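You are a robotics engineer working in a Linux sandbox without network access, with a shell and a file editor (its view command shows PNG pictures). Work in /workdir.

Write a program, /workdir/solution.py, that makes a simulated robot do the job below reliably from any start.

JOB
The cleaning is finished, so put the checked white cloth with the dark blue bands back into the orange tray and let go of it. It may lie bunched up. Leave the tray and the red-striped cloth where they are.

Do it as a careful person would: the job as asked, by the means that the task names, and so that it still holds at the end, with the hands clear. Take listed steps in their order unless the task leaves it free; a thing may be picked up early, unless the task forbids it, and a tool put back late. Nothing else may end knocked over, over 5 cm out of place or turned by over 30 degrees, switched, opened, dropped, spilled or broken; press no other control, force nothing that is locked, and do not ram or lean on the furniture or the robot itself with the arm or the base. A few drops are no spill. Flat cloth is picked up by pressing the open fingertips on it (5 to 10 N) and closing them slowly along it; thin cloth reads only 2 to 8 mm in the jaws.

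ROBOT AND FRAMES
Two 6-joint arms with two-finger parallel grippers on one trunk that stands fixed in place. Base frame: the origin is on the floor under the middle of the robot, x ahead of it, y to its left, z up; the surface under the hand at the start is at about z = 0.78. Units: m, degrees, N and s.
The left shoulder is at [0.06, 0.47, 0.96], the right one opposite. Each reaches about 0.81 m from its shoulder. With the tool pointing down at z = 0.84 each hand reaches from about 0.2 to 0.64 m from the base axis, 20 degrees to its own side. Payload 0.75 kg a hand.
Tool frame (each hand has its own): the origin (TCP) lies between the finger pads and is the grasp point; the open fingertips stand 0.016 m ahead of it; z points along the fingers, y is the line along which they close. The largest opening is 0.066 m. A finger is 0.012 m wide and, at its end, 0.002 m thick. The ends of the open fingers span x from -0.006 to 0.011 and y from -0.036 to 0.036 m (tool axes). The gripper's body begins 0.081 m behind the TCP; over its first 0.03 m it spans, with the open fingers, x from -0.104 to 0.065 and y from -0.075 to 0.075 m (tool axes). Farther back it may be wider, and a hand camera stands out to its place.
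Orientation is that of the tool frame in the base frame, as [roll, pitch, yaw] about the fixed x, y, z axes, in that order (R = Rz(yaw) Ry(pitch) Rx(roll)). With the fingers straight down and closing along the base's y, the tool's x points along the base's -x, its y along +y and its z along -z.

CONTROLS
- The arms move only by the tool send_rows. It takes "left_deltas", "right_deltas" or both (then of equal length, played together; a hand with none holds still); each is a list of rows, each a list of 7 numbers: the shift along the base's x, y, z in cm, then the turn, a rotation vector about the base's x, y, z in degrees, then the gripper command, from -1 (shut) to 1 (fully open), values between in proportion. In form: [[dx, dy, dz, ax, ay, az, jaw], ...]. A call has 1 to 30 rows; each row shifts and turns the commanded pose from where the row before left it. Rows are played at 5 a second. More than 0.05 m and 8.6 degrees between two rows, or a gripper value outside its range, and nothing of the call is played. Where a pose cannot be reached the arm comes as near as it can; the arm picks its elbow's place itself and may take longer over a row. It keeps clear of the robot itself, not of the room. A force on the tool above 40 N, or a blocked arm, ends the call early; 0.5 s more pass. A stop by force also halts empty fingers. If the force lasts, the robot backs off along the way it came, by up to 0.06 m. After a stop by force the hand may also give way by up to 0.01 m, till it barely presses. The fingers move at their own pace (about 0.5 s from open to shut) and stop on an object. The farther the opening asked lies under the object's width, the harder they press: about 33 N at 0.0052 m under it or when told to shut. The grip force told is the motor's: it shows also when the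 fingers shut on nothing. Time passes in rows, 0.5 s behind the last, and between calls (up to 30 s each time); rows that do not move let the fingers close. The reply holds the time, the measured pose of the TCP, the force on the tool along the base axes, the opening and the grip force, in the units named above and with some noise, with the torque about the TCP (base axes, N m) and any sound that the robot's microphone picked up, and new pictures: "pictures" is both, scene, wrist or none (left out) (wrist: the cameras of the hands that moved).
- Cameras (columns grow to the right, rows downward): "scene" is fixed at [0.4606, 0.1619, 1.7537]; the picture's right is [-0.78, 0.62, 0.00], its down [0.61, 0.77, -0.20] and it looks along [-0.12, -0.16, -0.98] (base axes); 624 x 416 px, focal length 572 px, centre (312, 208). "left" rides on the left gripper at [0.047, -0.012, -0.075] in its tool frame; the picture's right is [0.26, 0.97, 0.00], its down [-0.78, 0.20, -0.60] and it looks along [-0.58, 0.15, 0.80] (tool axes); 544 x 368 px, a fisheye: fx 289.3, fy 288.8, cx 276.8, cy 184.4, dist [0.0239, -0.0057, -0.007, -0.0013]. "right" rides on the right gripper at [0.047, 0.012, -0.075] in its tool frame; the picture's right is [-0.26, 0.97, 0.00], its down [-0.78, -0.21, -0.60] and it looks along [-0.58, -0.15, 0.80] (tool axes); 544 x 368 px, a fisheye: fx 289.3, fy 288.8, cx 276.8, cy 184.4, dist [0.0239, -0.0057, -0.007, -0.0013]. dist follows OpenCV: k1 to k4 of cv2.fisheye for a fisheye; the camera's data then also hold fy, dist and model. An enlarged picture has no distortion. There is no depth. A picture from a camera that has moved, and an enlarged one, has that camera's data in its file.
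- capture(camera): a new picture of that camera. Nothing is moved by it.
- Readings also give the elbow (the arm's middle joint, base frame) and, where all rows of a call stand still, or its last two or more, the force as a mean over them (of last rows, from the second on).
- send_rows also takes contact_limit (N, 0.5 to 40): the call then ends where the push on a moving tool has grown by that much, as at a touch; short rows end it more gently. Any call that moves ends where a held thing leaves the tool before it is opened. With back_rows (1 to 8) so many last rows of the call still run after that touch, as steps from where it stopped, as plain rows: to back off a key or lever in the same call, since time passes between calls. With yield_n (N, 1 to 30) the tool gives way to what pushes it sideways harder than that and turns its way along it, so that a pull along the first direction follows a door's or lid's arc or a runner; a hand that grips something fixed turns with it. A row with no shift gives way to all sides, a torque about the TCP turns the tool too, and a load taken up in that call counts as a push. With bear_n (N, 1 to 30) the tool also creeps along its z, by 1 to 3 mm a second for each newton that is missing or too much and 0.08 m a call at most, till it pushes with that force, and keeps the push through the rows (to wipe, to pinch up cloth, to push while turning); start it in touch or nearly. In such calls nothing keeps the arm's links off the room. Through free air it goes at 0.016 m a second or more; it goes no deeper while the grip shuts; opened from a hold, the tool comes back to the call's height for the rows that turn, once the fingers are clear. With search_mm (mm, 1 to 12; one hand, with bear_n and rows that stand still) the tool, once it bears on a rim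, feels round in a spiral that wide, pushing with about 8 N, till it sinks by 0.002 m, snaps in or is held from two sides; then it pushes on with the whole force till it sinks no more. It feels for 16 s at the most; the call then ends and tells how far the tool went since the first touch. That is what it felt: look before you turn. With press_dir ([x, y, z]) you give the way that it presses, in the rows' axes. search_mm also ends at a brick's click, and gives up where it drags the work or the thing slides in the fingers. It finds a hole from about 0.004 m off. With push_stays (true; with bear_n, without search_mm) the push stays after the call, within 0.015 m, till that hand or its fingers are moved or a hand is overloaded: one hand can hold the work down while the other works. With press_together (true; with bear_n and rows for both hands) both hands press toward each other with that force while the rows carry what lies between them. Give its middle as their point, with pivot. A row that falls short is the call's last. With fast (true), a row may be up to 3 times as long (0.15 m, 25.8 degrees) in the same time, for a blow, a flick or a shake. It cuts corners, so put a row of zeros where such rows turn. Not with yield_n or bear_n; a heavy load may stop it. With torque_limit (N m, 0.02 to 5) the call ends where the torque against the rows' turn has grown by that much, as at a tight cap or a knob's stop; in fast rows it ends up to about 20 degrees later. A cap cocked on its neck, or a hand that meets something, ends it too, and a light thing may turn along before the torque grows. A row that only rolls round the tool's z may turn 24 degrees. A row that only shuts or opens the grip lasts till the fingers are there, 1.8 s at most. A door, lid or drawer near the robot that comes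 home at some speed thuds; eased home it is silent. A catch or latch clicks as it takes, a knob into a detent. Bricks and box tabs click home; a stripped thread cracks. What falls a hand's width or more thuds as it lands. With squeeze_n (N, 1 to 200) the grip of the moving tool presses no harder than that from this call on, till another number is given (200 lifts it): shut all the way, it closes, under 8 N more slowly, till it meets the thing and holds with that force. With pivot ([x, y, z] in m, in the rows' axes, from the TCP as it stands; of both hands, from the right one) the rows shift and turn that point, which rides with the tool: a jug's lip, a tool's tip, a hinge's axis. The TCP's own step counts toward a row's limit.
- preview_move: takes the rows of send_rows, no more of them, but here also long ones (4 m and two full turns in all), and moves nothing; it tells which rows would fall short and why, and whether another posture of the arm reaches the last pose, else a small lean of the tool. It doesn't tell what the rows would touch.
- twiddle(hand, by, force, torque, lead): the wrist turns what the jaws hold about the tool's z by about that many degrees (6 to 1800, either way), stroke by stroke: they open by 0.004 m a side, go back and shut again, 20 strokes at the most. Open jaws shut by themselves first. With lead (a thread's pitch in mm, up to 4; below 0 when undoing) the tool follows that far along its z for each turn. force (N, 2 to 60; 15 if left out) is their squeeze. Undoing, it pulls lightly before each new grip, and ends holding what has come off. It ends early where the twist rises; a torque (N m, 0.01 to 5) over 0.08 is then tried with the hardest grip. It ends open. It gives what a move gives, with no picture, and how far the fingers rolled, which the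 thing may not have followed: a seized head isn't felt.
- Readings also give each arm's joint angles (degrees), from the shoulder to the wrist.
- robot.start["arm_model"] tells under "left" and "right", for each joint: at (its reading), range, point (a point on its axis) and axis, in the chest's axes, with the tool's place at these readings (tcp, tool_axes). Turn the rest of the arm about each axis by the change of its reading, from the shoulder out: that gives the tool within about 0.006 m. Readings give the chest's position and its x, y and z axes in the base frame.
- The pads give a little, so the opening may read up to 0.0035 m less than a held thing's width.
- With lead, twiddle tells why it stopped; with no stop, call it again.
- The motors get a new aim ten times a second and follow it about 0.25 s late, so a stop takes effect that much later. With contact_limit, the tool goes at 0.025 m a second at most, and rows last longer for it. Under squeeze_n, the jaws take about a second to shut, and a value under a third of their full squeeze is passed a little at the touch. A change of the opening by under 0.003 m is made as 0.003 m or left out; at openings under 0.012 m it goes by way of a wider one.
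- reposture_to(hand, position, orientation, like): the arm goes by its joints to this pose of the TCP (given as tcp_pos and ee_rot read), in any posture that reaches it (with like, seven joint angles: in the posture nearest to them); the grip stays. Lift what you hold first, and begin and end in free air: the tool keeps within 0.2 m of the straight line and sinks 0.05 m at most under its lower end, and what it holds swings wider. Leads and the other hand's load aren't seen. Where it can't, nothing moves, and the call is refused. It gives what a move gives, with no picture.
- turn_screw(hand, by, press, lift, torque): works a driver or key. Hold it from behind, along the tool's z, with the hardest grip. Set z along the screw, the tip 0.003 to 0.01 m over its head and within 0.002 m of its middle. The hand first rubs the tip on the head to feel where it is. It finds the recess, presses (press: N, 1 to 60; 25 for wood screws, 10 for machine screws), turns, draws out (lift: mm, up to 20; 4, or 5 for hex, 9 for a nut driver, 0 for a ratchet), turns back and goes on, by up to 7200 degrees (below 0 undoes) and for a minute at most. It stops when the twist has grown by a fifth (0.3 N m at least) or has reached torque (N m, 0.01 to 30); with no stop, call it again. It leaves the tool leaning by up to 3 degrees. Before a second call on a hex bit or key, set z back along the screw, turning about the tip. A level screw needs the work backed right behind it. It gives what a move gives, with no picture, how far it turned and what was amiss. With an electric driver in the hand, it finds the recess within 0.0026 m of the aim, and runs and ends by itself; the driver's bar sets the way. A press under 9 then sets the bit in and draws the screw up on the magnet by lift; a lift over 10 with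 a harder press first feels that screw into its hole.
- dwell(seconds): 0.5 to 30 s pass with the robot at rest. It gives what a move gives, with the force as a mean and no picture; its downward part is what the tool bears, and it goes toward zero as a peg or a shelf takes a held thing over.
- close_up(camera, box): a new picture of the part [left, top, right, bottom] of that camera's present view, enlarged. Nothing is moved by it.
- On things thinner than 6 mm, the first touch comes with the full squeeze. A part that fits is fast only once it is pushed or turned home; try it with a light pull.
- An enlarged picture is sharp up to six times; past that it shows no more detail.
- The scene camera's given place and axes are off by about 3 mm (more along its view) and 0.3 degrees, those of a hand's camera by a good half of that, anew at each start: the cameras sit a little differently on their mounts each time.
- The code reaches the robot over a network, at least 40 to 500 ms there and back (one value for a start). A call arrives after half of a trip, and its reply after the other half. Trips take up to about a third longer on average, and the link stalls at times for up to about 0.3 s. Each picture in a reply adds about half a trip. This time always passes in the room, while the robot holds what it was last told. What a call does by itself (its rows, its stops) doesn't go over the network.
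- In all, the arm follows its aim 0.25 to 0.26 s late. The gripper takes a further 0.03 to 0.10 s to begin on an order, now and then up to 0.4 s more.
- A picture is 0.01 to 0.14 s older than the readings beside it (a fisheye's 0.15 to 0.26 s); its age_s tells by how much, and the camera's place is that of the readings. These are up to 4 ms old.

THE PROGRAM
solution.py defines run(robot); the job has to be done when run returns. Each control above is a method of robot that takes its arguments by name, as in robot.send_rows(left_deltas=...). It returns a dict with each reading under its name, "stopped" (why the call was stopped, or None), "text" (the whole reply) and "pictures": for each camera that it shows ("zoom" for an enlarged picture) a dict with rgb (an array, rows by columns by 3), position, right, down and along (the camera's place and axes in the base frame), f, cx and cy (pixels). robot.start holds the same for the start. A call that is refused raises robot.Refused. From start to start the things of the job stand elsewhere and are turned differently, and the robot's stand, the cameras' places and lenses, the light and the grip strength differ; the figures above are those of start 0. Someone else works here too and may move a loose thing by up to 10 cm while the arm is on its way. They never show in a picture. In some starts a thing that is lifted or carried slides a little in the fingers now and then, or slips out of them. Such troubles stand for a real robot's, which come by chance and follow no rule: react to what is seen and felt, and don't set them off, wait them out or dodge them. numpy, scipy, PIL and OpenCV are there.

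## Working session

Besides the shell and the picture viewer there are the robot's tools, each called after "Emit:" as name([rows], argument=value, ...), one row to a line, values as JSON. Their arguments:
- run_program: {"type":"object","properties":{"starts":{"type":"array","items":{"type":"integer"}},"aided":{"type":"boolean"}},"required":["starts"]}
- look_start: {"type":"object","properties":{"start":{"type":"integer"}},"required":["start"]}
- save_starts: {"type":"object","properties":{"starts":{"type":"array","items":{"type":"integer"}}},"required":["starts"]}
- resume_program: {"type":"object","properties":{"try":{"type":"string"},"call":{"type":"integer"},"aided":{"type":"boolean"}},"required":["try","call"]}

Start 0 reads:
t: 0.0
left_tcp_pos: [0.3316, 0.1254, 1.0458]
left_ee_rot: [179.5, -0.4, 180.0]
left_wrist_force: [-0.6, 0.7, -0.8]
left_wrist_torque: [0.03, -0.01, -0.01]
left_grip_width: 0.066
left_grip_force: 0.1
left_joint angles: [51.8, 16.3, 0.0, 70.9, 0.0, 93.5, 51.7]
left_elbow: [0.148, 0.359, 1.2312]
right_tcp_pos: [0.3348, -0.1144, 0.9888]
right_ee_rot: [-179.4, -0.4, -179.9]
right_wrist_force: [0.3, -0.1, -0.2]
right_wrist_torque: [0.01, -0.01, 0.01]
right_grip_width: 0.066
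right_grip_force: 0.0
right_joint angles: [52.3, 19.0, 0.0, 77.8, 0.0, 83.9, 52.2]
right_elbow: [0.154, -0.348, 1.224]
chest position: [-0.0001, -0.0002, 0.9599]
chest axes: [[1.0, -0.0002, 0.0], [0.0002, 1.0, 0.0], [0.0, 0.0, 1.0]]
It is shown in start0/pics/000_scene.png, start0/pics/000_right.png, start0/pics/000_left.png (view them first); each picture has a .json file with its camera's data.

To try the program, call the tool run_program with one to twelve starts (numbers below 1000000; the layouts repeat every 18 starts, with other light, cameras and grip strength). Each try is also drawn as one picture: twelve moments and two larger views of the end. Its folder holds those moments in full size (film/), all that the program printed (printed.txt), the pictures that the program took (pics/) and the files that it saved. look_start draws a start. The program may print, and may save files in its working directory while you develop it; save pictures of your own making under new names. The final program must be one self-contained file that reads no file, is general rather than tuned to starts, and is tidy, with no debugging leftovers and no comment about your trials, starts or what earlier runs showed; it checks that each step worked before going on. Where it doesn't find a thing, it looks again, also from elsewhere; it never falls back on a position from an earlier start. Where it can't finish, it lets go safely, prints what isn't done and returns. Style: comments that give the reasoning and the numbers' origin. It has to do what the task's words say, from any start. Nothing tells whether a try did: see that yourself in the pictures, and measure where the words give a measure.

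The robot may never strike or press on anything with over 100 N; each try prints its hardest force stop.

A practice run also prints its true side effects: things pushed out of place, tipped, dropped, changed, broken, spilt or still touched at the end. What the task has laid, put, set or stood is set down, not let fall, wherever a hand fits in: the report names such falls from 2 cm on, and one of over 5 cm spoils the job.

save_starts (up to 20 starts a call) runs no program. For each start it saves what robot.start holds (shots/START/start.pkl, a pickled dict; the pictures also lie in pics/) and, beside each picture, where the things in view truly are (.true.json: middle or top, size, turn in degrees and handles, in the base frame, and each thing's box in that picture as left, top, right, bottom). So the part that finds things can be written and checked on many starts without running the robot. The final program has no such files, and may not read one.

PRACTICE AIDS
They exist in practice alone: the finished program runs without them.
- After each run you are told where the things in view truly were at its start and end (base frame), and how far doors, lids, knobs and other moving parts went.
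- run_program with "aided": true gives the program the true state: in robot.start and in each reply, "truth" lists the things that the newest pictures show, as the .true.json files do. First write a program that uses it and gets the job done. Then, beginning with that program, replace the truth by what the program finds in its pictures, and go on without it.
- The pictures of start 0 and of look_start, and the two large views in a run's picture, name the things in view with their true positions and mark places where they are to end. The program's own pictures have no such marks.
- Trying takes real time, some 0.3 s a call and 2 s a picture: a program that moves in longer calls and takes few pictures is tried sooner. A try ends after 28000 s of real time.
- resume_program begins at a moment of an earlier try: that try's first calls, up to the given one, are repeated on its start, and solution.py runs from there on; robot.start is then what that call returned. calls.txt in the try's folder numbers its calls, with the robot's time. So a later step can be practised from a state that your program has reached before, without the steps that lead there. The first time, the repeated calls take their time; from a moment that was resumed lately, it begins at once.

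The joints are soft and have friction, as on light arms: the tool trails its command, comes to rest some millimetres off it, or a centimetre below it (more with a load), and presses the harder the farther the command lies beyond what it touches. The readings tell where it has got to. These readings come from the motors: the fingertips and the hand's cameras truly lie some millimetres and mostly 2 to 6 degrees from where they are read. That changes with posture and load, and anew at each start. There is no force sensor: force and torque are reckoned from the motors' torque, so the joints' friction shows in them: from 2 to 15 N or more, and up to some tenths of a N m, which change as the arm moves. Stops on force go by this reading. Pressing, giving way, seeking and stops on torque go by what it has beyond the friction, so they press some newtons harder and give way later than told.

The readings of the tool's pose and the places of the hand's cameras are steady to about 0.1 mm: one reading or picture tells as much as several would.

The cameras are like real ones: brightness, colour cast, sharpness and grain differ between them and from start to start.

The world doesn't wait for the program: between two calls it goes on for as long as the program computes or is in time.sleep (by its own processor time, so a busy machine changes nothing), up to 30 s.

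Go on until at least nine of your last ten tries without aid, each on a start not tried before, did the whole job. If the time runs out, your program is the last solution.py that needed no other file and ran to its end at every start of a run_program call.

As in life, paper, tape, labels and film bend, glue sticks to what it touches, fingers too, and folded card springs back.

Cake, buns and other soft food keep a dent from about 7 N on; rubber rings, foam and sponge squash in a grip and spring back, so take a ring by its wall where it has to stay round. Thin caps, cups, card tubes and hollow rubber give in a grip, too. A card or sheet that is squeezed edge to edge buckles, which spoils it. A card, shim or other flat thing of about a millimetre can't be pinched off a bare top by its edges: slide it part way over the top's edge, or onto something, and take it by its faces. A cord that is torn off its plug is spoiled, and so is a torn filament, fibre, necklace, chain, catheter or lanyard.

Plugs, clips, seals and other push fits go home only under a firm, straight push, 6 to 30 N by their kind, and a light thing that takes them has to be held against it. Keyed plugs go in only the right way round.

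```bash
cd /workdir; ls -laR . | head -50; for f in start0/pics/*.json; do echo $f; cat $f; echo; done; nproc; python3 -c "import cv2, numpy, scipy; print(cv2.__version__, numpy.__version__, scipy.__version__)"; pip list 2>/dev/null
```

```text
.:
total 16
drwxr-xr-x  4 agent agent 4096 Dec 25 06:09 .
drwxr-xr-x 22 root  root  4096 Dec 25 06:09 ..
drwxr-xr-x  2 agent agent 4096 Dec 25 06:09 pics
drwxr-xr-x  3 agent agent 4096 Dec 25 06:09 start0

./pics:
total 8
drwxr-xr-x 2 agent agent 4096 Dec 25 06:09 .
drwxr-xr-x 4 agent agent 4096 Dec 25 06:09 ..

./start0:
total 12
drwxr-xr-x 3 agent agent 4096 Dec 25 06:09 .
drwxr-xr-x 4 agent agent 4096 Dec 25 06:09 ..
drwxr-xr-x 2 agent agent 4096 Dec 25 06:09 pics

./start0/pics:
total 996
drwxr-xr-x 2 agent agent   4096 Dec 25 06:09 .
drwxr-xr-x 3 agent agent   4096 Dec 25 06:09 ..
-rw-r--r-- 1 agent agent    272 Jan  1  1970 000_left.json
-rw-r--r-- 1 agent agent 300937 Jan  1  1970 000_left.png
-rw-r--r-- 1 agent agent    277 Jan  1  1970 000_right.json
-rw-r--r-- 1 agent agent 289386 Jan  1  1970 000_right.png
-rw-r--r-- 1 agent agent    197 Jan  1  1970 000_scene.json
-rw-r--r-- 1 agent agent 404616 Jan  1  1970 000_scene.png
start0/pics/000_left.json
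{"position": [0.2847, 0.1127, 1.1208], "right": [-0.2545, 0.967, 0.0102], "down": [0.7798, 0.1989, 0.5936], "along": [0.572, 0.159, -0.8046], "f": 289.3, "cx": 276.8, "cy": 184.4, "fy": 288.8, "dist": [0.0239, -0.0057, -0.007, -0.0013], "model": "fisheye", "age_s": 0.208}
start0/pics/000_right.json
{"position": [0.2878, -0.1018, 1.0631], "right": [0.2557, 0.9667, -0.0126], "down": [0.7798, -0.1985, 0.5937], "along": [0.5714, -0.1616, -0.8046], "f": 289.3, "cx": 276.8, "cy": 184.4, "fy": 288.8, "dist": [0.0239, -0.0057, -0.007, -0.0013], "model": "fisheye", "age_s": 0.23}
start0/pics/000_scene.json
{"position": [0.4606, 0.1619, 1.7537], "right": [-0.782, 0.6233, 0.0], "down": [0.6107, 0.7663, -0.1996], "along": [-0.1244, -0.1561, -0.9799], "f": 571.5, "cx": 312.0, "cy": 208.0, "age_s": 0.127}
2
4.12.0 2.3.5 1.16.1
```

View /workdir/start0/pics/000_scene.png

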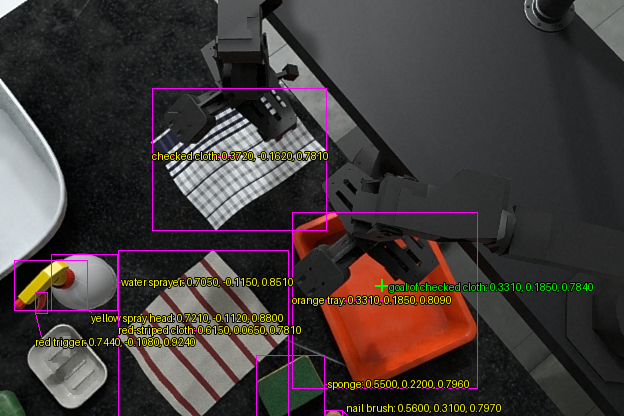

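View /workdir/start0/pics/000_right.png

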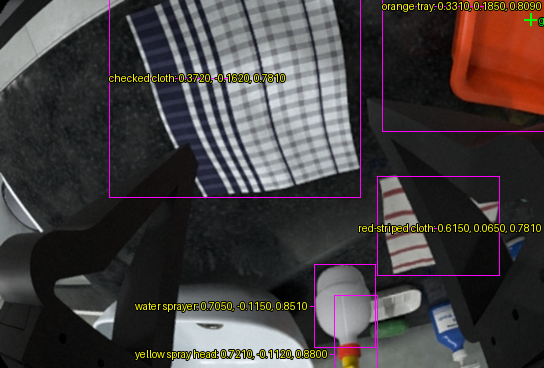

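View /workdir/start0/pics/000_left.png

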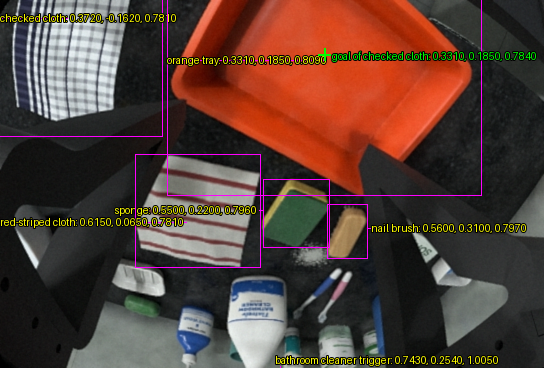

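Emit:
save_starts(starts=[0,1,2,3,4,5,6,7,8,9,10,11,12,13,14,15,16,17])

```text
shots/0: start.pkl, pics/000_scene.true.json, pics/000_right.true.json, pics/000_left.true.json
shots/1: start.pkl, pics/000_scene.true.json, pics/000_right.true.json, pics/000_left.true.json
shots/2: start.pkl, pics/000_scene.true.json, pics/000_right.true.json, pics/000_left.true.json
shots/3: start.pkl, pics/000_scene.true.json, pics/000_right.true.json, pics/000_left.true.json
shots/4: start.pkl, pics/000_scene.true.json, pics/000_right.true.json, pics/000_left.true.json
shots/5: start.pkl, pics/000_scene.true.json, pics/000_right.true.json, pics/000_left.true.json
shots/6: start.pkl, pics/000_scene.true.json, pics/000_right.true.json, pics/000_left.true.json
shots/7: start.pkl, pics/000_scene.true.json, pics/000_right.true.json, pics/000_left.true.json
shots/8: start.pkl, pics/000_scene.true.json, pics/000_right.true.json, pics/000_left.true.json
shots/9: start.pkl, pics/000_scene.true.json, pics/000_right.true.json, pics/000_left.true.json
shots/10: start.pkl, pics/000_scene.true.json, pics/000_right.true.json, pics/000_left.true.json
shots/11: start.pkl, pics/000_scene.true.json, pics/000_right.true.json, pics/000_left.true.json
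shots/12: start.pkl, pics/000_scene.true.json, pics/000_right.true.json, pics/000_left.true.json
shots/13: start.pkl, pics/000_scene.true.json, pics/000_right.true.json, pics/000_left.true.json
shots/14: start.pkl, pics/000_scene.true.json, pics/000_right.true.json, pics/000_left.true.json
shots/15: start.pkl, pics/000_scene.true.json, pics/000_right.true.json, pics/000_left.true.json
shots/16: start.pkl, pics/000_scene.true.json, pics/000_right.true.json, pics/000_left.true.json
shots/17: start.pkl, pics/000_scene.true.json, pics/000_right.true.json, pics/000_left.true.json
```

```bash
cd /workdir; ls shots/0 shots/0/pics; cat shots/0/pics/000_scene.true.json; python3 -c "
import pickle
s=pickle.load(open('shots/0/start.pkl','rb'))
for k,v in s.items():
    if k=='pictures':
        for c,p in v.items(): print(c,{a:(b if a!='rgb' else b.shape) for a,b in p.items()})
    else: print(k,repr(v))
"
mkdir -p dev; cat > dev/mont.py <<'E'
import pickle, numpy as np, cv2
for g in range(3):
    ims=[]
    for i in range(g*6,g*6+6):
        s=pickle.load(open(f'shots/{i}/start.pkl','rb'))
        im=s['pictures']['scene']['rgb'][:,:,::-1].copy()
        cv2.putText(im,str(i),(5,25),0,0.9,(0,255,255),2)
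        ims.append(im)
    cv2.imwrite(f'dev/m{g}.png',np.vstack([np.hstack(ims[0:3]),np.hstack(ims[3:6])]))
E
python3 dev/mont.py
```

```text
shots/0:
pics
start.pkl

shots/0/pics:
000_left.json
000_left.png
000_left.true.json
000_right.json
000_right.png
000_right.true.json
000_scene.json
000_scene.png
000_scene.true.json
{"time_s": 0.0, "things": [{"name": "checked cloth", "centre": [0.372, -0.162, 0.781], "corners": [[0.491, -0.063, 0.781], [0.253, -0.057, 0.781], [0.248, -0.256, 0.781], [0.486, -0.262, 0.781]], "top_z": 0.782, "own_corners": [[0.253, -0.057, 0.781], [0.248, -0.256, 0.781], [0.486, -0.262, 0.781], [0.491, -0.063, 0.781]], "lies_open": 1.0, "box": [152, 88, 326, 230]}, {"name": "tray", "top": [0.331, 0.185, 0.784], "size": [0.224, 0.161], "yaw": 75.0}, {"name": "orange tray", "centre": [0.331, 0.185, 0.809], "size": [0.276, 0.213, 0.058], "yaw": 75.0, "tilt": 0, "foot_top_z": [0.78, 0.838], "box": [292, 212, 477, 388]}, {"name": "sponge", "centre": [0.55, 0.22, 0.796], "corners": [[0.599, 0.242, 0.783], [0.511, 0.257, 0.783], [0.501, 0.198, 0.797], [0.589, 0.183, 0.809]], "top_z": 0.812, "box": [256, 355, 324, 416]}, {"name": "yellow spray head", "centre": [0.721, -0.112, 0.88], "size": [0.083, 0.032, 0.181], "yaw": -170.0, "tilt": 0, "foot_top_z": [0.789, 0.97], "box": [14, 260, 87, 310]}, {"name": "nail brush", "centre": [0.56, 0.31, 0.797], "size": [0.095, 0.036, 0.034], "yaw": 5.0, "tilt": 0, "foot_top_z": [0.78, 0.814], "box": [325, 410, 342, 416]}, {"name": "red-striped cloth", "centre": [0.615, 0.065, 0.781], "corners": [[0.725, -0.02, 0.781], [0.712, 0.17, 0.782], [0.504, 0.154, 0.782], [0.515, -0.039, 0.782]], "top_z": 0.786, "own_corners": [[0.504, 0.154, 0.782], [0.515, -0.039, 0.782], [0.725, -0.02, 0.781], [0.712, 0.17, 0.782]], "lies_open":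 0.97, "box": [118, 250, 288, 416]}, {"name": "water sprayer", "centre": [0.705, -0.115, 0.851], "size": [0.088, 0.086, 0.143], "yaw": -170.0, "tilt": 0, "foot_top_z": [0.78, 0.923], "box": [51, 254, 117, 310]}, {"name": "red trigger", "centre": [0.744, -0.108, 0.924], "handles": [[0.747, -0.108, 0.912]], "moves": "turns", "axis": [-0.17, 0.98, 0.0], "pivot": [0.736, -0.11, 0.953], "now": -0.0, "shut_open": [0.0, 20.0], "box": [35, 292, 47, 313]}, {"name": "bathroom cleaner trigger", "centre": [0.743, 0.254, 1.005], "handles": [[0.74, 0.261, 1.0]], "moves": "turns", "axis": [-0.94, -0.34, 0.0], "pivot": [0.744, 0.25, 1.028], "now": -0.0, "shut_open": [0.0, 20.0]}]}stopped None
text 't: 0.0\nleft_tcp_pos: [0.3316, 0.1254, 1.0458]\nleft_ee_rot: [179.5, -0.4, 180.0]\nleft_wrist_force: [-0.6, 0.7, -0.8]\nleft_wrist_torque: [0.03, -0.01, -0.01]\nleft_grip_width: 0.066\nleft_grip_force: 0.1\nleft_joint angles: [51.8, 16.3, 0.0, 70.9, 0.0, 93.5, 51.7]\nleft_elbow: [0.148, 0.359, 1.2312]\nright_tcp_pos: [0.3348, -0.1144, 0.9888]\nright_ee_rot: [-179.4, -0.4, -179.9]\nright_wrist_force: [0.3, -0.1, -0.2]\nright_wrist_torque: [0.01, -0.01, 0.01]\nright_grip_width: 0.066\nright_grip_force: 0.0\nright_joint angles: [52.3, 19.0, 0.0, 77.8, 0.0, 83.9, 52.2]\nright_elbow: [0.154, -0.348, 1.224]\nchest position: [-0.0001, -0.0002, 0.9599]\nchest axes: [[1.0, -0.0002, 0.0], [0.0002, 1.0, 0.0], [0.0, 0.0, 1.0]]'
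t 0.0
left_tcp_pos [0.3316, 0.1254, 1.0458]
left_ee_rot [179.5, -0.4, 180.0]
left_wrist_force [-0.6, 0.7, -0.8]
left_wrist_torque [0.03, -0.01, -0.01]
left_grip_width 0.066
left_grip_force 0.1
left_joint angles [51.8, 16.3, 0.0, 70.9, 0.0, 93.5, 51.7]
left_elbow [0.148, 0.359, 1.2312]
right_tcp_pos [0.3348, -0.1144, 0.9888]
right_ee_rot [-179.4, -0.4, -179.9]
right_wrist_force [0.3, -0.1, -0.2]
right_wrist_torque [0.01, -0.01, 0.01]
right_grip_width 0.066
right_grip_force 0.0
right_joint angles [52.3, 19.0, 0.0, 77.8, 0.0, 83.9, 52.2]
right_elbow [0.154, -0.348, 1.224]
chest position [-0.0001, -0.0002, 0.9599]
chest axes [[1.0, -0.0002, 0.0], [0.0002, 1.0, 0.0], [0.0, 0.0, 1.0]]
scene {'position': array([0.4606, 0.1619, 1.7537]), 'right': array([-0.782 ,  0.6233,  0.    ]), 'down': array([ 0.6107,  0.7663, -0.1996]), 'along': array([-0.1244, -0.1561, -0.9799]), 'f': 571.5, 'cx': 312.0, 'cy': 208.0, 'age_s': 0.127, 'rgb': (416, 624, 3)}
right {'position': array([ 0.2878, -0.1018,  1.0631]), 'right': array([ 0.2557,  0.9667, -0.0126]), 'down': array([ 0.7798, -0.1985,  0.5937]), 'along': array([ 0.5714, -0.1616, -0.8046]), 'f': 289.3, 'cx': 276.8, 'cy': 184.4, 'fy': 288.8, 'dist': array([ 0.0239, -0.0057, -0.007 , -0.0013]), 'model': 'fisheye', 'age_s': 0.23, 'rgb': (368, 544, 3)}
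left {'position': array([0.2847, 0.1127, 1.1208]), 'right': array([-0.2545,  0.967 ,  0.0102]), 'down': array([0.7798, 0.1989, 0.5936]), 'along': array([ 0.572 ,  0.159 , -0.8046]), 'f': 289.3, 'cx': 276.8, 'cy': 184.4, 'fy': 288.8, 'dist': array([ 0.0239, -0.0057, -0.007 , -0.0013]), 'model': 'fisheye', 'age_s': 0.208, 'rgb': (368, 544, 3)}
arm_model {'left': {'at': [51.77, 16.33, 0.0, 70.89, 0.0, 93.48, 51.69], 'range': [[-175.0, 175.0], [-104.0, 70.0], [0.0, 0.0], [2.0, 178.0], [-175.0, 175.0], [-105.0, 126.0], [-175.0, 175.0]], 'point': [[0.06, 0.47, -0.0481], [0.06, 0.47, 0.0], [0.06, 0.47, 0.0], [0.1476, 0.3589, 0.2712], [0.2712, 0.2019, 0.2809], [0.333, 0.1235, 0.2857], [0.3322, 0.1245, 0.181]], 'axis': [[0.0, 0.0, -1.0], [0.7855, 0.6188, 0.0], [0.0, 0.0, 0.0], [0.7855, 0.6188, 0.0], [-0.6181, 0.7846, -0.0486], [0.7855, 0.6188, 0.0], [0.0075, -0.0096, 0.9999]], 'slides': [False, False, False, False, False, False, False], 'tcp': [0.3316, 0.1254, 0.086], 'tool_axes': [[-1.0, 0.0005, 0.0067], [0.0006, 1.0, 0.0096], [-0.0067, 0.0096, -0.9999]]}, 'right': {'at': [52.3, 19.03, 0.0, 77.81, -0.02, 83.91, 52.17], 'range': [[-175.0, 175.0], [-104.0, 70.0], [0.0, 0.0], [2.0, 178.0], [-175.0, 175.0], [-105.0, 126.0], [-175.0, 175.0]], 'point': [[0.06, -0.47, -0.048], [0.06, -0.47, 0.0], [0.06, -0.47, 0.0], [0.1542, -0.348, 0.2642], [0.2757, -0.1909, 0.2403], [0.3364, -0.1124, 0.2284], [0.3356, -0.1135, 0.1237]], 'axis': [[0.0, 0.0, 1.0], [-0.7913, 0.6115, 0.0], [0.0, 0.0, 0.0], [-0.7913, 0.6115, 0.0], [0.6071, 0.7856, -0.1192], [-0.7913, 0.6114, -0.0004], [-0.0077, -0.0106, -0.9999]], 'slides': [False, False, False, False, False, False, False], 'tcp': [0.3349, -0.1145, 0.0287], 'tool_axes': [[-1.0, -0.0015, 0.007], [-0.0016, 0.9999, -0.0106], [-0.0069, -0.0106, -0.9999]]}}
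```

View /workdir/dev/m0.png

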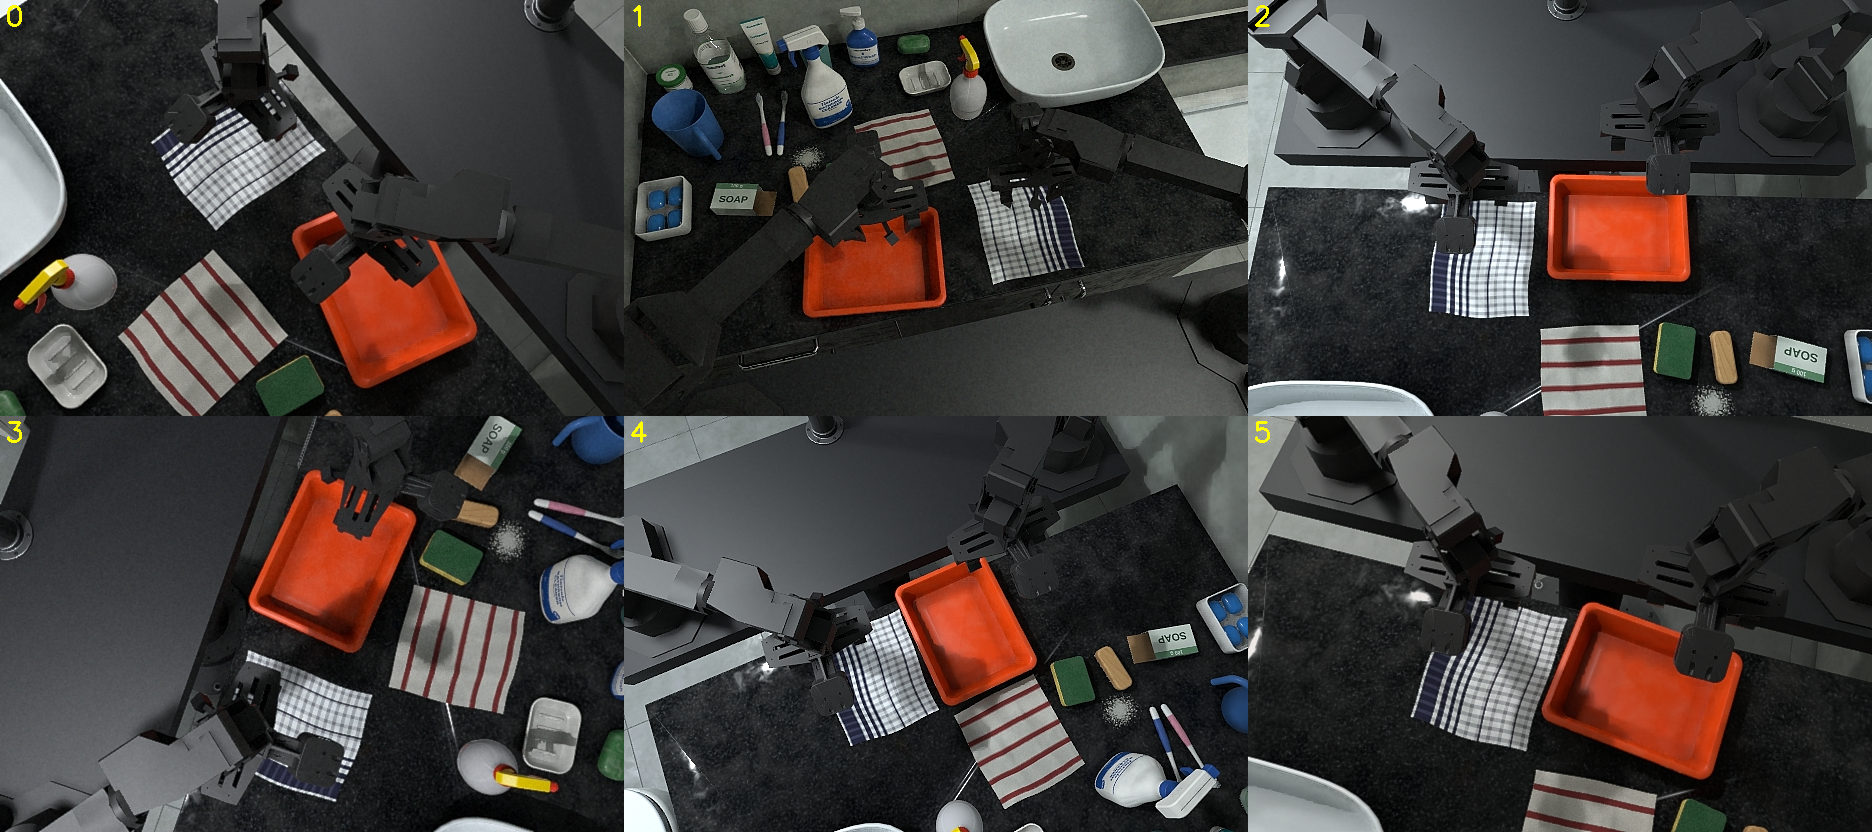

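View /workdir/dev/m1.png

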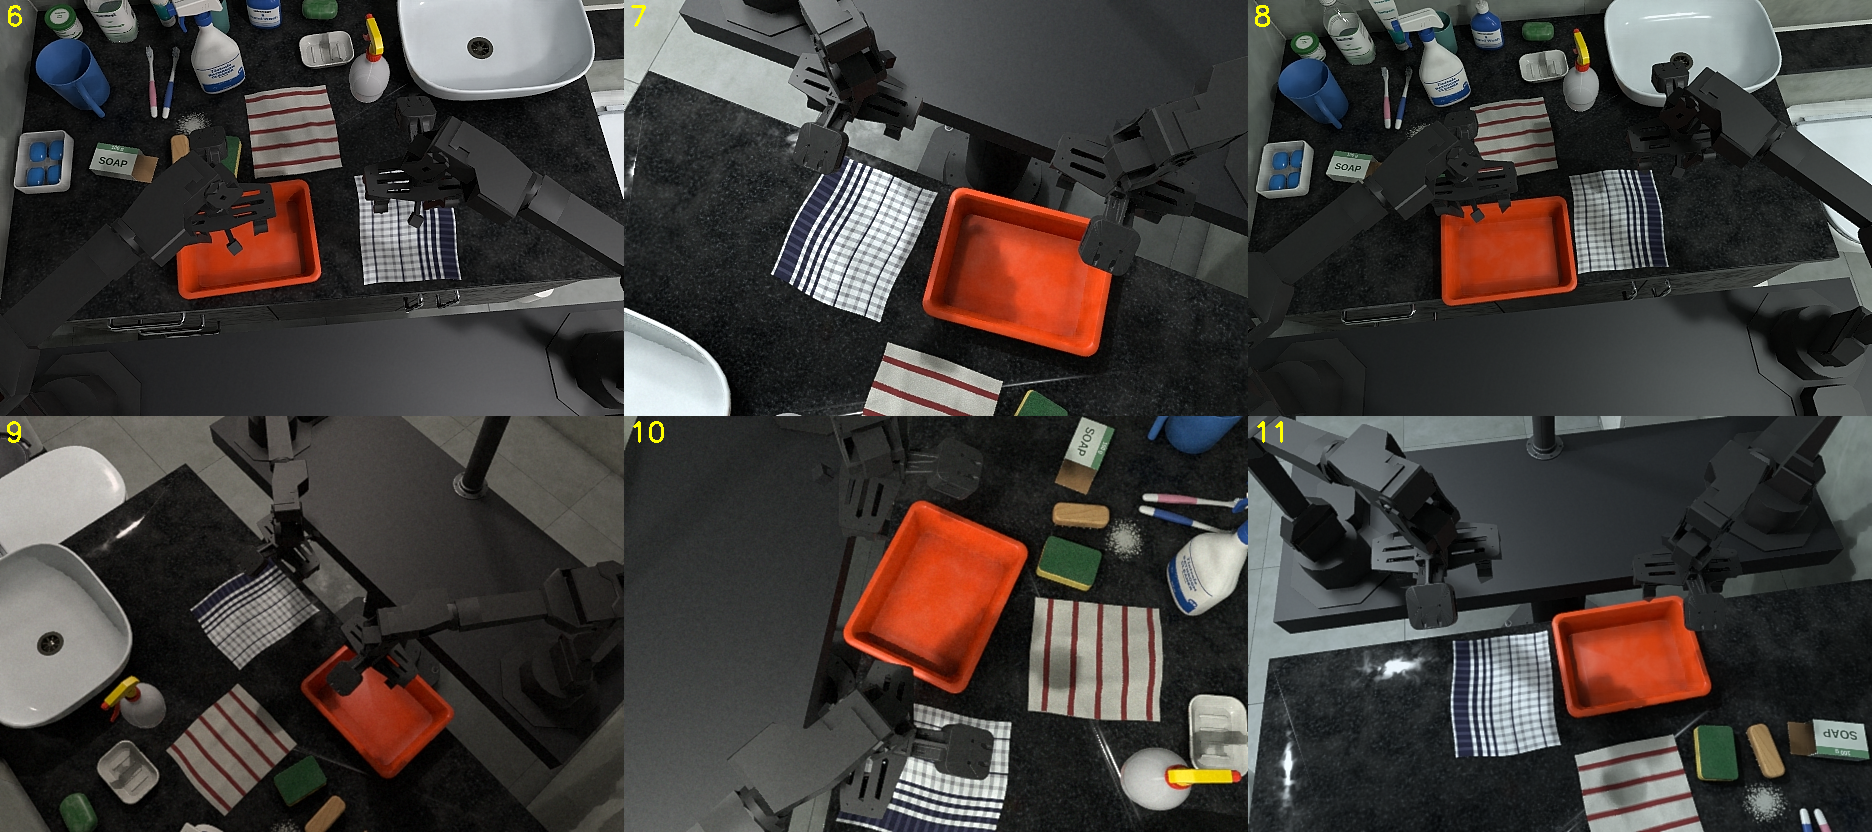

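View /workdir/dev/m2.png

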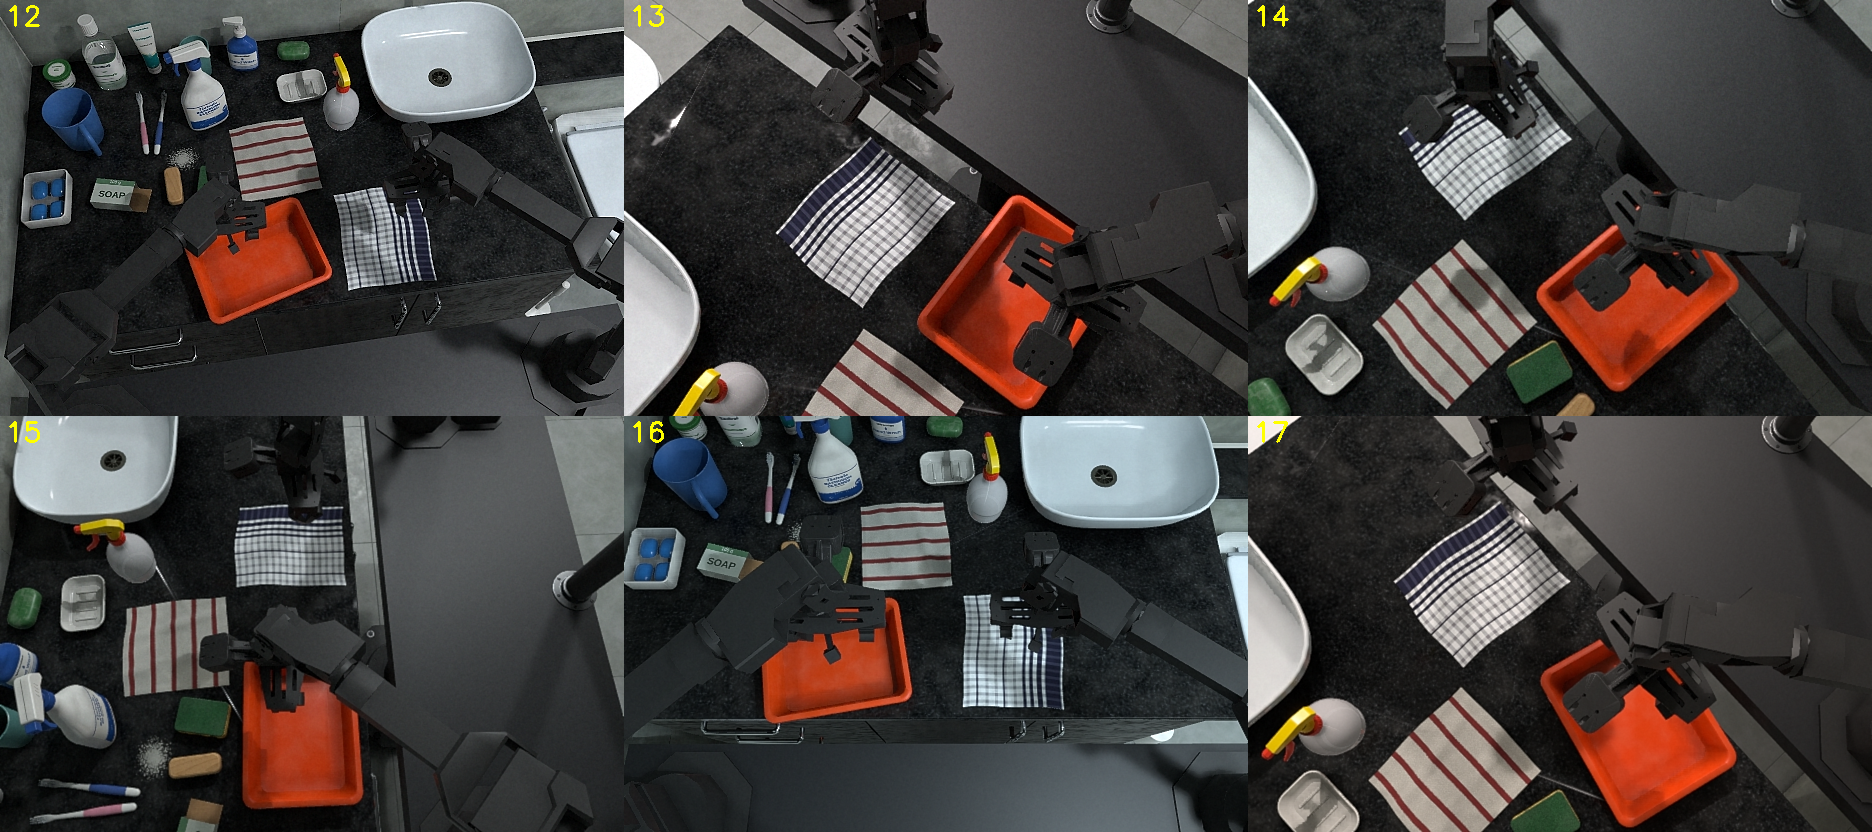

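```bash
cd /workdir; cat > dev/tab.py <<'E'
import pickle, json, numpy as np
for i in range(18):
    s=pickle.load(open(f'shots/{i}/start.pkl','rb'))
    T={}
    for c in ['scene','left','right']:
        for t in json.load(open(f'shots/{i}/pics/000_{c}.true.json'))['things']: T.setdefault(t['name'],t)
    p=s['pictures']['scene']
    print(i,'cloth',T['checked cloth']['centre'],T['checked cloth']['lies_open'],'tray',T['orange tray']['centre'],T['orange tray']['size'],T['orange tray']['yaw'],'red',T['red-striped cloth']['centre'])
    print('    L',s['left_tcp_pos'],s['left_ee_rot'],'R',s['right_tcp_pos'],s['right_ee_rot'],'cam',p['position'],p['f'], s['chest position'])
print(T.keys())
for i in range(18):
  for c in ['scene','left','right']:
    for t in json.load(open(f'shots/{i}/pics/000_{c}.true.json'))['things']:
        if t['name'] not in T: T[t['name']]=t
for k,t in T.items(): print(k,t)
E
python3 dev/tab.py
```

```text
0 cloth [0.372, -0.162, 0.781] 1.0 tray [0.331, 0.185, 0.809] [0.276, 0.213, 0.058] 75.0 red [0.615, 0.065, 0.781]
    L [0.3316, 0.1254, 1.0458] [179.5, -0.4, 180.0] R [0.3348, -0.1144, 0.9888] [-179.4, -0.4, -179.9] cam [0.4606 0.1619 1.7537] 571.5 [-0.0001, -0.0002, 0.9599]
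1 cloth [0.372, -0.162, 0.781] 1.0 tray [0.342, 0.173, 0.809] [0.276, 0.213, 0.058] 82.0 red [0.615, 0.065, 0.781]
    L [0.3241, 0.1424, 1.0129] [179.4, -0.4, 179.9] R [0.3341, -0.1169, 0.9891] [-179.5, -0.4, -180.0] cam [0.018  0.1135 1.6932] 452.2 [-0.0001, 0.0002, 0.9599]
2 cloth [0.373, -0.162, 0.781] 1.0 tray [0.317, 0.111, 0.809] [0.276, 0.213, 0.058] 90.0 red [0.615, 0.065, 0.781]
    L [0.2625, 0.1252, 1.092] [179.5, -0.3, -180.0] R [0.3234, -0.1427, 1.0232] [-179.6, -0.5, -179.9] cam [0.5417 0.002  1.7186] 460.6 [0.0001, 0.0, 0.96]
3 cloth [0.373, -0.162, 0.781] 1.0 tray [0.348, 0.14, 0.809] [0.276, 0.213, 0.058] 84.0 red [0.615, 0.065, 0.781]
    L [0.3708, 0.1934, 1.014] [179.5, -0.4, 179.9] R [0.3209, -0.1499, 1.0642] [-179.6, -0.4, 180.0] cam [ 0.3729 -0.0665  1.7389] 523.0 [0.0001, 0.0, 0.96]
4 cloth [0.373, -0.112, 0.781] 1.0 tray [0.357, 0.104, 0.809] [0.276, 0.213, 0.058] -179.0 red [0.615, 0.115, 0.781]
    L [0.3136, 0.1649, 1.0797] [179.4, -0.4, 179.9] R [0.3294, -0.1299, 1.0206] [-179.4, -0.4, 180.0] cam [ 0.507  -0.0266  1.6916] 420.5 [-0.0002, -0.0001, 0.9602]
5 cloth [0.373, -0.112, 0.781] 1.0 tray [0.352, 0.144, 0.809] [0.276, 0.213, 0.058] 84.0 red [0.615, 0.115, 0.781]
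    L [0.3177, 0.1578, 1.0825] [179.4, -0.4, 180.0] R [0.3382, -0.1041, 1.01] [-179.4, -0.4, -179.9] cam [0.594  0.0673 1.6921] 557.8 [-0.0002, -0.0001, 0.96]
6 cloth [0.373, -0.162, 0.781] 1.0 tray [0.359, 0.172, 0.809] [0.276, 0.213, 0.058] -87.0 red [0.615, 0.065, 0.781]
    L [0.3141, 0.1633, 1.0376] [179.5, -0.5, 179.9] R [0.3388, -0.1031, 1.0486] [-179.4, -0.4, -179.9] cam [0.1225 0.0569 1.721 ] 459.8 [0.0001, 0.0, 0.9601]Traceback (most recent call last):
  File "/workdir/dev/tab.py", line 8, in <module>
    print(i,'cloth',T['checked cloth']['centre'],T['checked cloth']['lies_open'],'tray',T['orange tray']['centre'],T['orange tray']['size'],T['orange tray']['yaw'],'red',T['red-striped cloth']['centre'])
                                                                                                                                                                          ~^^^^^^^^^^^^^^^^^^^^^
KeyError: 'red-striped cloth'
```

```bash
cd /workdir; sed -i "s/T\['red-striped cloth'\]\['centre'\]/T.get('red-striped cloth',{}).get('centre')/" dev/tab.py; python3 dev/tab.py | tail -n +13
```

```text
6 cloth [0.373, -0.162, 0.781] 1.0 tray [0.359, 0.172, 0.809] [0.276, 0.213, 0.058] -87.0 red [0.615, 0.065, 0.781]
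    L [0.3141, 0.1633, 1.0376] [179.5, -0.5, 179.9] R [0.3388, -0.1031, 1.0486] [-179.4, -0.4, -179.9] cam [0.1225 0.0569 1.721 ] 459.8 [0.0001, 0.0, 0.9601]
7 cloth [0.423, -0.162, 0.781] 1.0 tray [0.384, 0.118, 0.809] [0.276, 0.213, 0.058] -83.0 red None
    L [0.3151, 0.162, 1.0625] [179.4, -0.4, -180.0] R [0.3197, -0.1521, 1.0415] [-179.6, -0.4, 180.0] cam [0.5642 0.0474 1.7261] 571.5 [-0.0, 0.0, 0.9601]
8 cloth [0.372, -0.162, 0.781] 1.0 tray [0.311, 0.09, 0.809] [0.276, 0.213, 0.058] -89.0 red [0.615, 0.065, 0.781]
    L [0.3353, 0.1138, 1.0239] [179.5, -0.5, 179.9] R [0.3607, -0.2123, 1.0583] [-179.6, -0.4, -180.0] cam [ 0.0468 -0.0018  1.688 ] 421.3 [-0.0, 0.0, 0.9601]
9 cloth [0.422, -0.112, 0.781] 1.0 tray [0.369, 0.254, 0.809] [0.276, 0.213, 0.058] -89.0 red [0.665, 0.115, 0.781]
    L [0.381, 0.233, 1.0105] [179.5, -0.4, 179.9] R [0.3505, -0.0487, 0.9881] [-179.3, -0.4, -179.9] cam [0.7198 0.4413 2.0189] 571.5 [0.0001, -0.0002, 0.9598]
10 cloth [0.373, -0.162, 0.781] 1.0 tray [0.34, 0.117, 0.809] [0.276, 0.213, 0.058] 74.0 red [0.615, 0.065, 0.781]
    L [0.2642, 0.1209, 1.0825] [179.3, -0.3, 180.0] R [0.3214, -0.1492, 1.0371] [-179.6, -0.4, -179.9] cam [ 0.3888 -0.1982  1.7079] 571.5 [0.0002, 0.0001, 0.96]
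11 cloth [0.372, -0.162, 0.781] 1.0 tray [0.346, 0.094, 0.809] [0.276, 0.213, 0.058] -88.0 red [0.615, 0.065, 0.781]
    L [0.3221, 0.1479, 1.0158] [179.4, -0.4, 179.9] R [0.306, -0.1797, 1.1153] [-179.4, -0.3, 180.0] cam [ 0.6346 -0.0799  1.6652] 452.3 [0.0, -0.0, 0.96]
12 cloth [0.423, -0.162, 0.781] 1.0 tray [0.389, 0.133, 0.809] [0.276, 0.213, 0.058] -75.0 red [0.665, 0.065, 0.781]
    L [0.3759, 0.183, 0.9891] [179.5, -0.5, 179.9] R [0.3715, -0.1919, 1.0195] [-179.5, -0.5, -179.8] cam [-0.0734  0.081   1.997 ] 571.5 [-0.0001, 0.0001, 0.9598]
13 cloth [0.373, -0.112, 0.781] 1.0 tray [0.328, 0.178, 0.809] [0.276, 0.213, 0.058] 1.0 red [0.615, 0.115, 0.781]
    L [0.3579, 0.2162, 1.0219] [179.6, -0.5, 179.9] R [0.2746, -0.0929, 1.0629] [-179.4, -0.3, 180.0] cam [0.5537 0.1851 1.7011] 571.5 [-0.0001, -0.0001, 0.9599]
14 cloth [0.372, -0.162, 0.781] 1.0 tray [0.339, 0.217, 0.809] [0.276, 0.213, 0.058] 1.0 red [0.615, 0.065, 0.781]
    L [0.3154, 0.1609, 1.0316] [179.5, -0.4, 179.9] R [0.3355, -0.1129, 0.9889] [-179.5, -0.2, -179.9] cam [0.4314 0.1262 1.7535] 555.4 [-0.0001, -0.0, 0.9601]
15 cloth [0.373, -0.162, 0.781] 1.0 tray [0.361, 0.251, 0.809] [0.276, 0.213, 0.058] -90.0 red [0.615, 0.065, 0.781]
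    L [0.3734, 0.1881, 0.9888] [179.5, -0.5, 179.9] R [0.3407, -0.0962, 1.0444] [-179.5, -0.4, -179.9] cam [0.3453 0.3738 1.7253] 476.5 [0.0001, -0.0001, 0.96]
16 cloth [0.372, -0.112, 0.781] 1.0 tray [0.339, 0.243, 0.809] [0.276, 0.213, 0.058] 100.0 red [0.615, 0.115, 0.781]
    L [0.2991, 0.1897, 1.0988] [179.5, -0.5, -180.0] R [0.3378, -0.1055, 0.9884] [-179.5, -0.4, 180.0] cam [0.0894 0.0498 1.7199] 473.5 [-0.0, -0.0, 0.9601]
17 cloth [0.372, -0.162, 0.781] 1.0 tray [0.333, 0.193, 0.809] [0.276, 0.213, 0.058] 78.0 red [0.615, 0.065, 0.781]
    L [0.3199, 0.1529, 1.0635] [179.4, -0.4, 180.0] R [0.2662, -0.1151, 1.0805] [-179.4, -0.3, -179.9] cam [0.4533 0.1442 1.7577] 571.5 [-0.0, 0.0, 0.9601]
dict_keys(['checked cloth', 'tray', 'orange tray', 'sponge', 'nail brush', 'red-striped cloth', 'bathroom cleaner trigger'])
checked cloth {'name': 'checked cloth', 'centre': [0.372, -0.162, 0.781], 'corners': [[0.491, -0.063, 0.781], [0.253, -0.057, 0.781], [0.248, -0.256, 0.781], [0.486, -0.262, 0.781]], 'top_z': 0.782, 'own_corners': [[0.253, -0.057, 0.781], [0.248, -0.256, 0.781], [0.486, -0.262, 0.781], [0.491, -0.063, 0.781]], 'lies_open': 1.0, 'box': [146, 85, 322, 251]}
tray {'name': 'tray', 'top': [0.333, 0.193, 0.784], 'size': [0.224, 0.161], 'yaw': 78.0}
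orange tray {'name': 'orange tray', 'centre': [0.333, 0.193, 0.809], 'size': [0.276, 0.213, 0.058], 'yaw': 78.0, 'tilt': 0, 'foot_top_z': [0.78, 0.838], 'box': [293, 224, 488, 411]}
sponge {'name': 'sponge', 'centre': [0.55, 0.22, 0.796], 'corners': [[0.599, 0.242, 0.783], [0.511, 0.257, 0.783], [0.501, 0.198, 0.797], [0.589, 0.183, 0.809]], 'top_z': 0.812, 'box': [263, 374, 332, 416]}
nail brush {'name': 'nail brush', 'centre': [0.56, 0.31, 0.797], 'size': [0.095, 0.036, 0.034], 'yaw': 5.0, 'tilt': 0, 'foot_top_z': [0.78, 0.814]}
red-striped cloth {'name': 'red-striped cloth', 'centre': [0.615, 0.065, 0.781], 'corners': [[0.725, -0.02, 0.781], [0.712, 0.17, 0.782], [0.504, 0.154, 0.782], [0.515, -0.039, 0.782]], 'top_z': 0.786, 'own_corners': [[0.504, 0.154, 0.782], [0.515, -0.039, 0.782], [0.725, -0.02, 0.781], [0.712, 0.17, 0.782]], 'lies_open': 0.97, 'box': [121, 272, 293, 416]}
bathroom cleaner trigger {'name': 'bathroom cleaner trigger', 'centre': [0.743, 0.254, 1.005], 'handles': [[0.74, 0.261, 1.0]], 'moves': 'turns', 'axis': [-0.94, -0.34, 0.0], 'pivot': [0.744, 0.25, 1.028], 'now': -0.0, 'shut_open': [0.0, 20.0]}
yellow spray head {'name': 'yellow spray head', 'centre': [0.721, -0.112, 0.88], 'size': [0.083, 0.032, 0.181], 'yaw': -170.0, 'tilt': 0, 'foot_top_z': [0.789, 0.97], 'box': [14, 260, 87, 310]}
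water sprayer {'name': 'water sprayer', 'centre': [0.705, -0.115, 0.851], 'size': [0.088, 0.086, 0.143], 'yaw': -170.0, 'tilt': 0, 'foot_top_z': [0.78, 0.923], 'box': [51, 254, 117, 310]}
red trigger {'name': 'red trigger', 'centre': [0.744, -0.108, 0.924], 'handles': [[0.747, -0.108, 0.912]], 'moves': 'turns', 'axis': [-0.17, 0.98, 0.0], 'pivot': [0.736, -0.11, 0.953], 'now': -0.0, 'shut_open': [0.0, 20.0], 'box': [35, 292, 47, 313]}
empty soap carton {'name': 'empty soap carton', 'centre': [0.556, 0.434, 0.797], 'size': [0.124, 0.062, 0.034], 'yaw': -104.0, 'tilt': 0, 'foot_top_z': [0.78, 0.814], 'box': [86, 183, 153, 216]}
bathroom cleaner {'name': 'bathroom cleaner', 'centre': [0.755, 0.22, 0.915], 'size': [0.111, 0.058, 0.27], 'yaw': -70.0, 'tilt': 0, 'foot_top_z': [0.78, 1.05], 'box': [540, 139, 624, 208]}
top counter drawer {'name': 'top counter drawer', 'centre': [0.504, 0.415, 0.63], 'handles': [[0.266, 0.415, 0.686]], 'moves': 'slides', 'axis': [-1.0, 0.0, 0.0], 'now': 0.0, 'shut_open': [0.0, 0.42], 'box': [95, 318, 258, 355]}
toothbrush {'name': 'toothbrush', 'centre': [0.76, 0.34, 0.788], 'size': [0.19, 0.015, 0.017], 'yaw': -8.0, 'tilt': 0, 'foot_top_z': [0.78, 0.797], 'handles': [[0.722, 0.345, 0.784]], 'box': [38, 363, 140, 380]}
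```

```bash
cd /workdir; cat > dev/exp1.py <<'E'
import numpy as np, pickle, cv2
from scipy.spatial.transform import Rotation as Rot

DOWN = Rot.from_euler('xyz',[180,0,180],degrees=True)
class Bot:
    def __init__(s, robot):
        s.r=robot; s.last=robot.start; s.jaw={'left':1,'right':1}; s.n=0
        s.cmd={h:(s.pos(h),s.rot(h)) for h in ('left','right')}
    def pos(s,h): return np.array(s.last[h+'_tcp_pos'])
    def rot(s,h): return Rot.from_euler('xyz',s.last[h+'_ee_rot'],degrees=True)
    def log(s,tag,hs):
        for h in hs:
            L=s.last
            print(f"{tag:10s} t={L['t']:.1f} {h} p={L[h+'_tcp_pos']} r={L[h+'_ee_rot']} cmd={np.round(s.cmd[h][0],4)} F={L[h+'_wrist_force']} T={L[h+'_wrist_torque']} w={L[h+'_grip_width']} g={L[h+'_grip_force']} J={L[h+'_joint angles']} stop={L['stopped']}")
        extra=[l for l in s.last['text'].split('\n') if not l.startswith(('left_','right_','t:','chest'))]
        if extra: print('      ',extra)
    def rows(s,tag,rows,**kw):
        s.last=s.r.send_rows(**{h+'_deltas':[[float(v) for v in r] for r in rr] for h,rr in rows.items()},**kw)
        for h,rr in rows.items():
            p,R=s.cmd[h]
            for r in rr:
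                p=p+np.array(r[:3])/100; R=Rot.from_rotvec(r[3:6],degrees=True)*R
            s.cmd[h]=(p,R); s.jaw[h]=rr[-1][6]
        s.log(tag,rows)
        return s.last
    def go(s,tag,goals,step=0.03,hold=2,**kw):
        d={}
        n=1
        for h,(p,R) in goals.items():
            dp=np.array(p)-s.cmd[h][0]; dr=(R*s.cmd[h][1].inv()).as_rotvec(degrees=True)
            d[h]=(dp,dr); n=max(n,int(np.ceil(np.linalg.norm(dp)/step)),int(np.ceil(np.linalg.norm(dr)/7)))
        return s.rows(tag,{h:[[*(dp*100/n),*(dr/n),s.jaw[h]]]*n+[[0]*6+[s.jaw[h]]]*hold for h,(dp,dr) in d.items()},**kw)
def truth(rep,name):
    for t in rep.get('truth',[]):
        if t['name']==name: return t
def lean(h,p,tilt,spin=0):
    sh=np.array([0.06,0.47 if h=='left' else -0.47])
    d=np.array(p[:2])-sh; az=np.degrees(np.arctan2(d[1],d[0]))
    return Rot.from_euler('z',az,degrees=True)*Rot.from_euler('y',-tilt,degrees=True)*Rot.from_euler('z',spin,degrees=True)*DOWN
def run(robot):
    b=Bot(robot)
    b.go('park',{'left':([0.33,0.48,1.02],DOWN),'right':([0.33,-0.48,1.02],DOWN)},pictures='both')
    c=np.array(truth(b.last,'checked cloth')['centre']); t=np.array(truth(b.last,'orange tray')['centre'])
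    h='right'
    R=DOWN
    b.go('above',{h:([c[0],c[1],0.90],R)},pictures='both')
    b.go('near',{h:([c[0],c[1],0.825],R)})
    b.rows('still',{h:[[0]*6+[1]]*3})
    b.rows('bear',{h:[[0]*6+[1]]*12},bear_n=7,pictures='wrist')
    b.rows('close',{h:[[0]*6+[j] for j in np.linspace(1,-1,16)]+[[0]*6+[-1]]*2},bear_n=7,pictures='wrist')
    b.rows('up1',{h:[[0,0,1,0,0,0,-1]]*5},pictures='both')
    b.rows('up2',{h:[[0,0,2,0,0,0,-1]]*10+[[0]*6+[-1]]*2},pictures='both')
    print(truth(b.last,'checked cloth'))
    b.cmd[h]=(b.pos(h),b.rot(h))
    p=[t[0],t[1],1.04]
    b.go('carry',{h:(p,lean(h,p,35))},step=0.02,pictures='both')
    print(truth(b.last,'checked cloth'))
    p=[t[0],t[1],0.92]
    b.go('lower',{h:(p,lean(h,p,35))},step=0.02,pictures='both')
    print(truth(b.last,'checked cloth'))
    p=[t[0],t[1],0.86]
    b.go('lower',{h:(p,lean(h,p,35))},step=0.02,pictures='both')
    print(truth(b.last,'checked cloth'))
    b.rows('open',{h:[[0]*6+[j] for j in np.linspace(-1,1,5)]},pictures='both')
    p=[t[0],t[1],1.0]
    b.go('up',{h:(p,lean(h,p,35))},step=0.02,pictures='both')
    b.go('park',{'right':([0.33,-0.48,1.02],DOWN)},pictures='both')
    print(truth(b.last,'checked cloth'))
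E
cp dev/exp1.py solution.py
```

```text
(no output)
```

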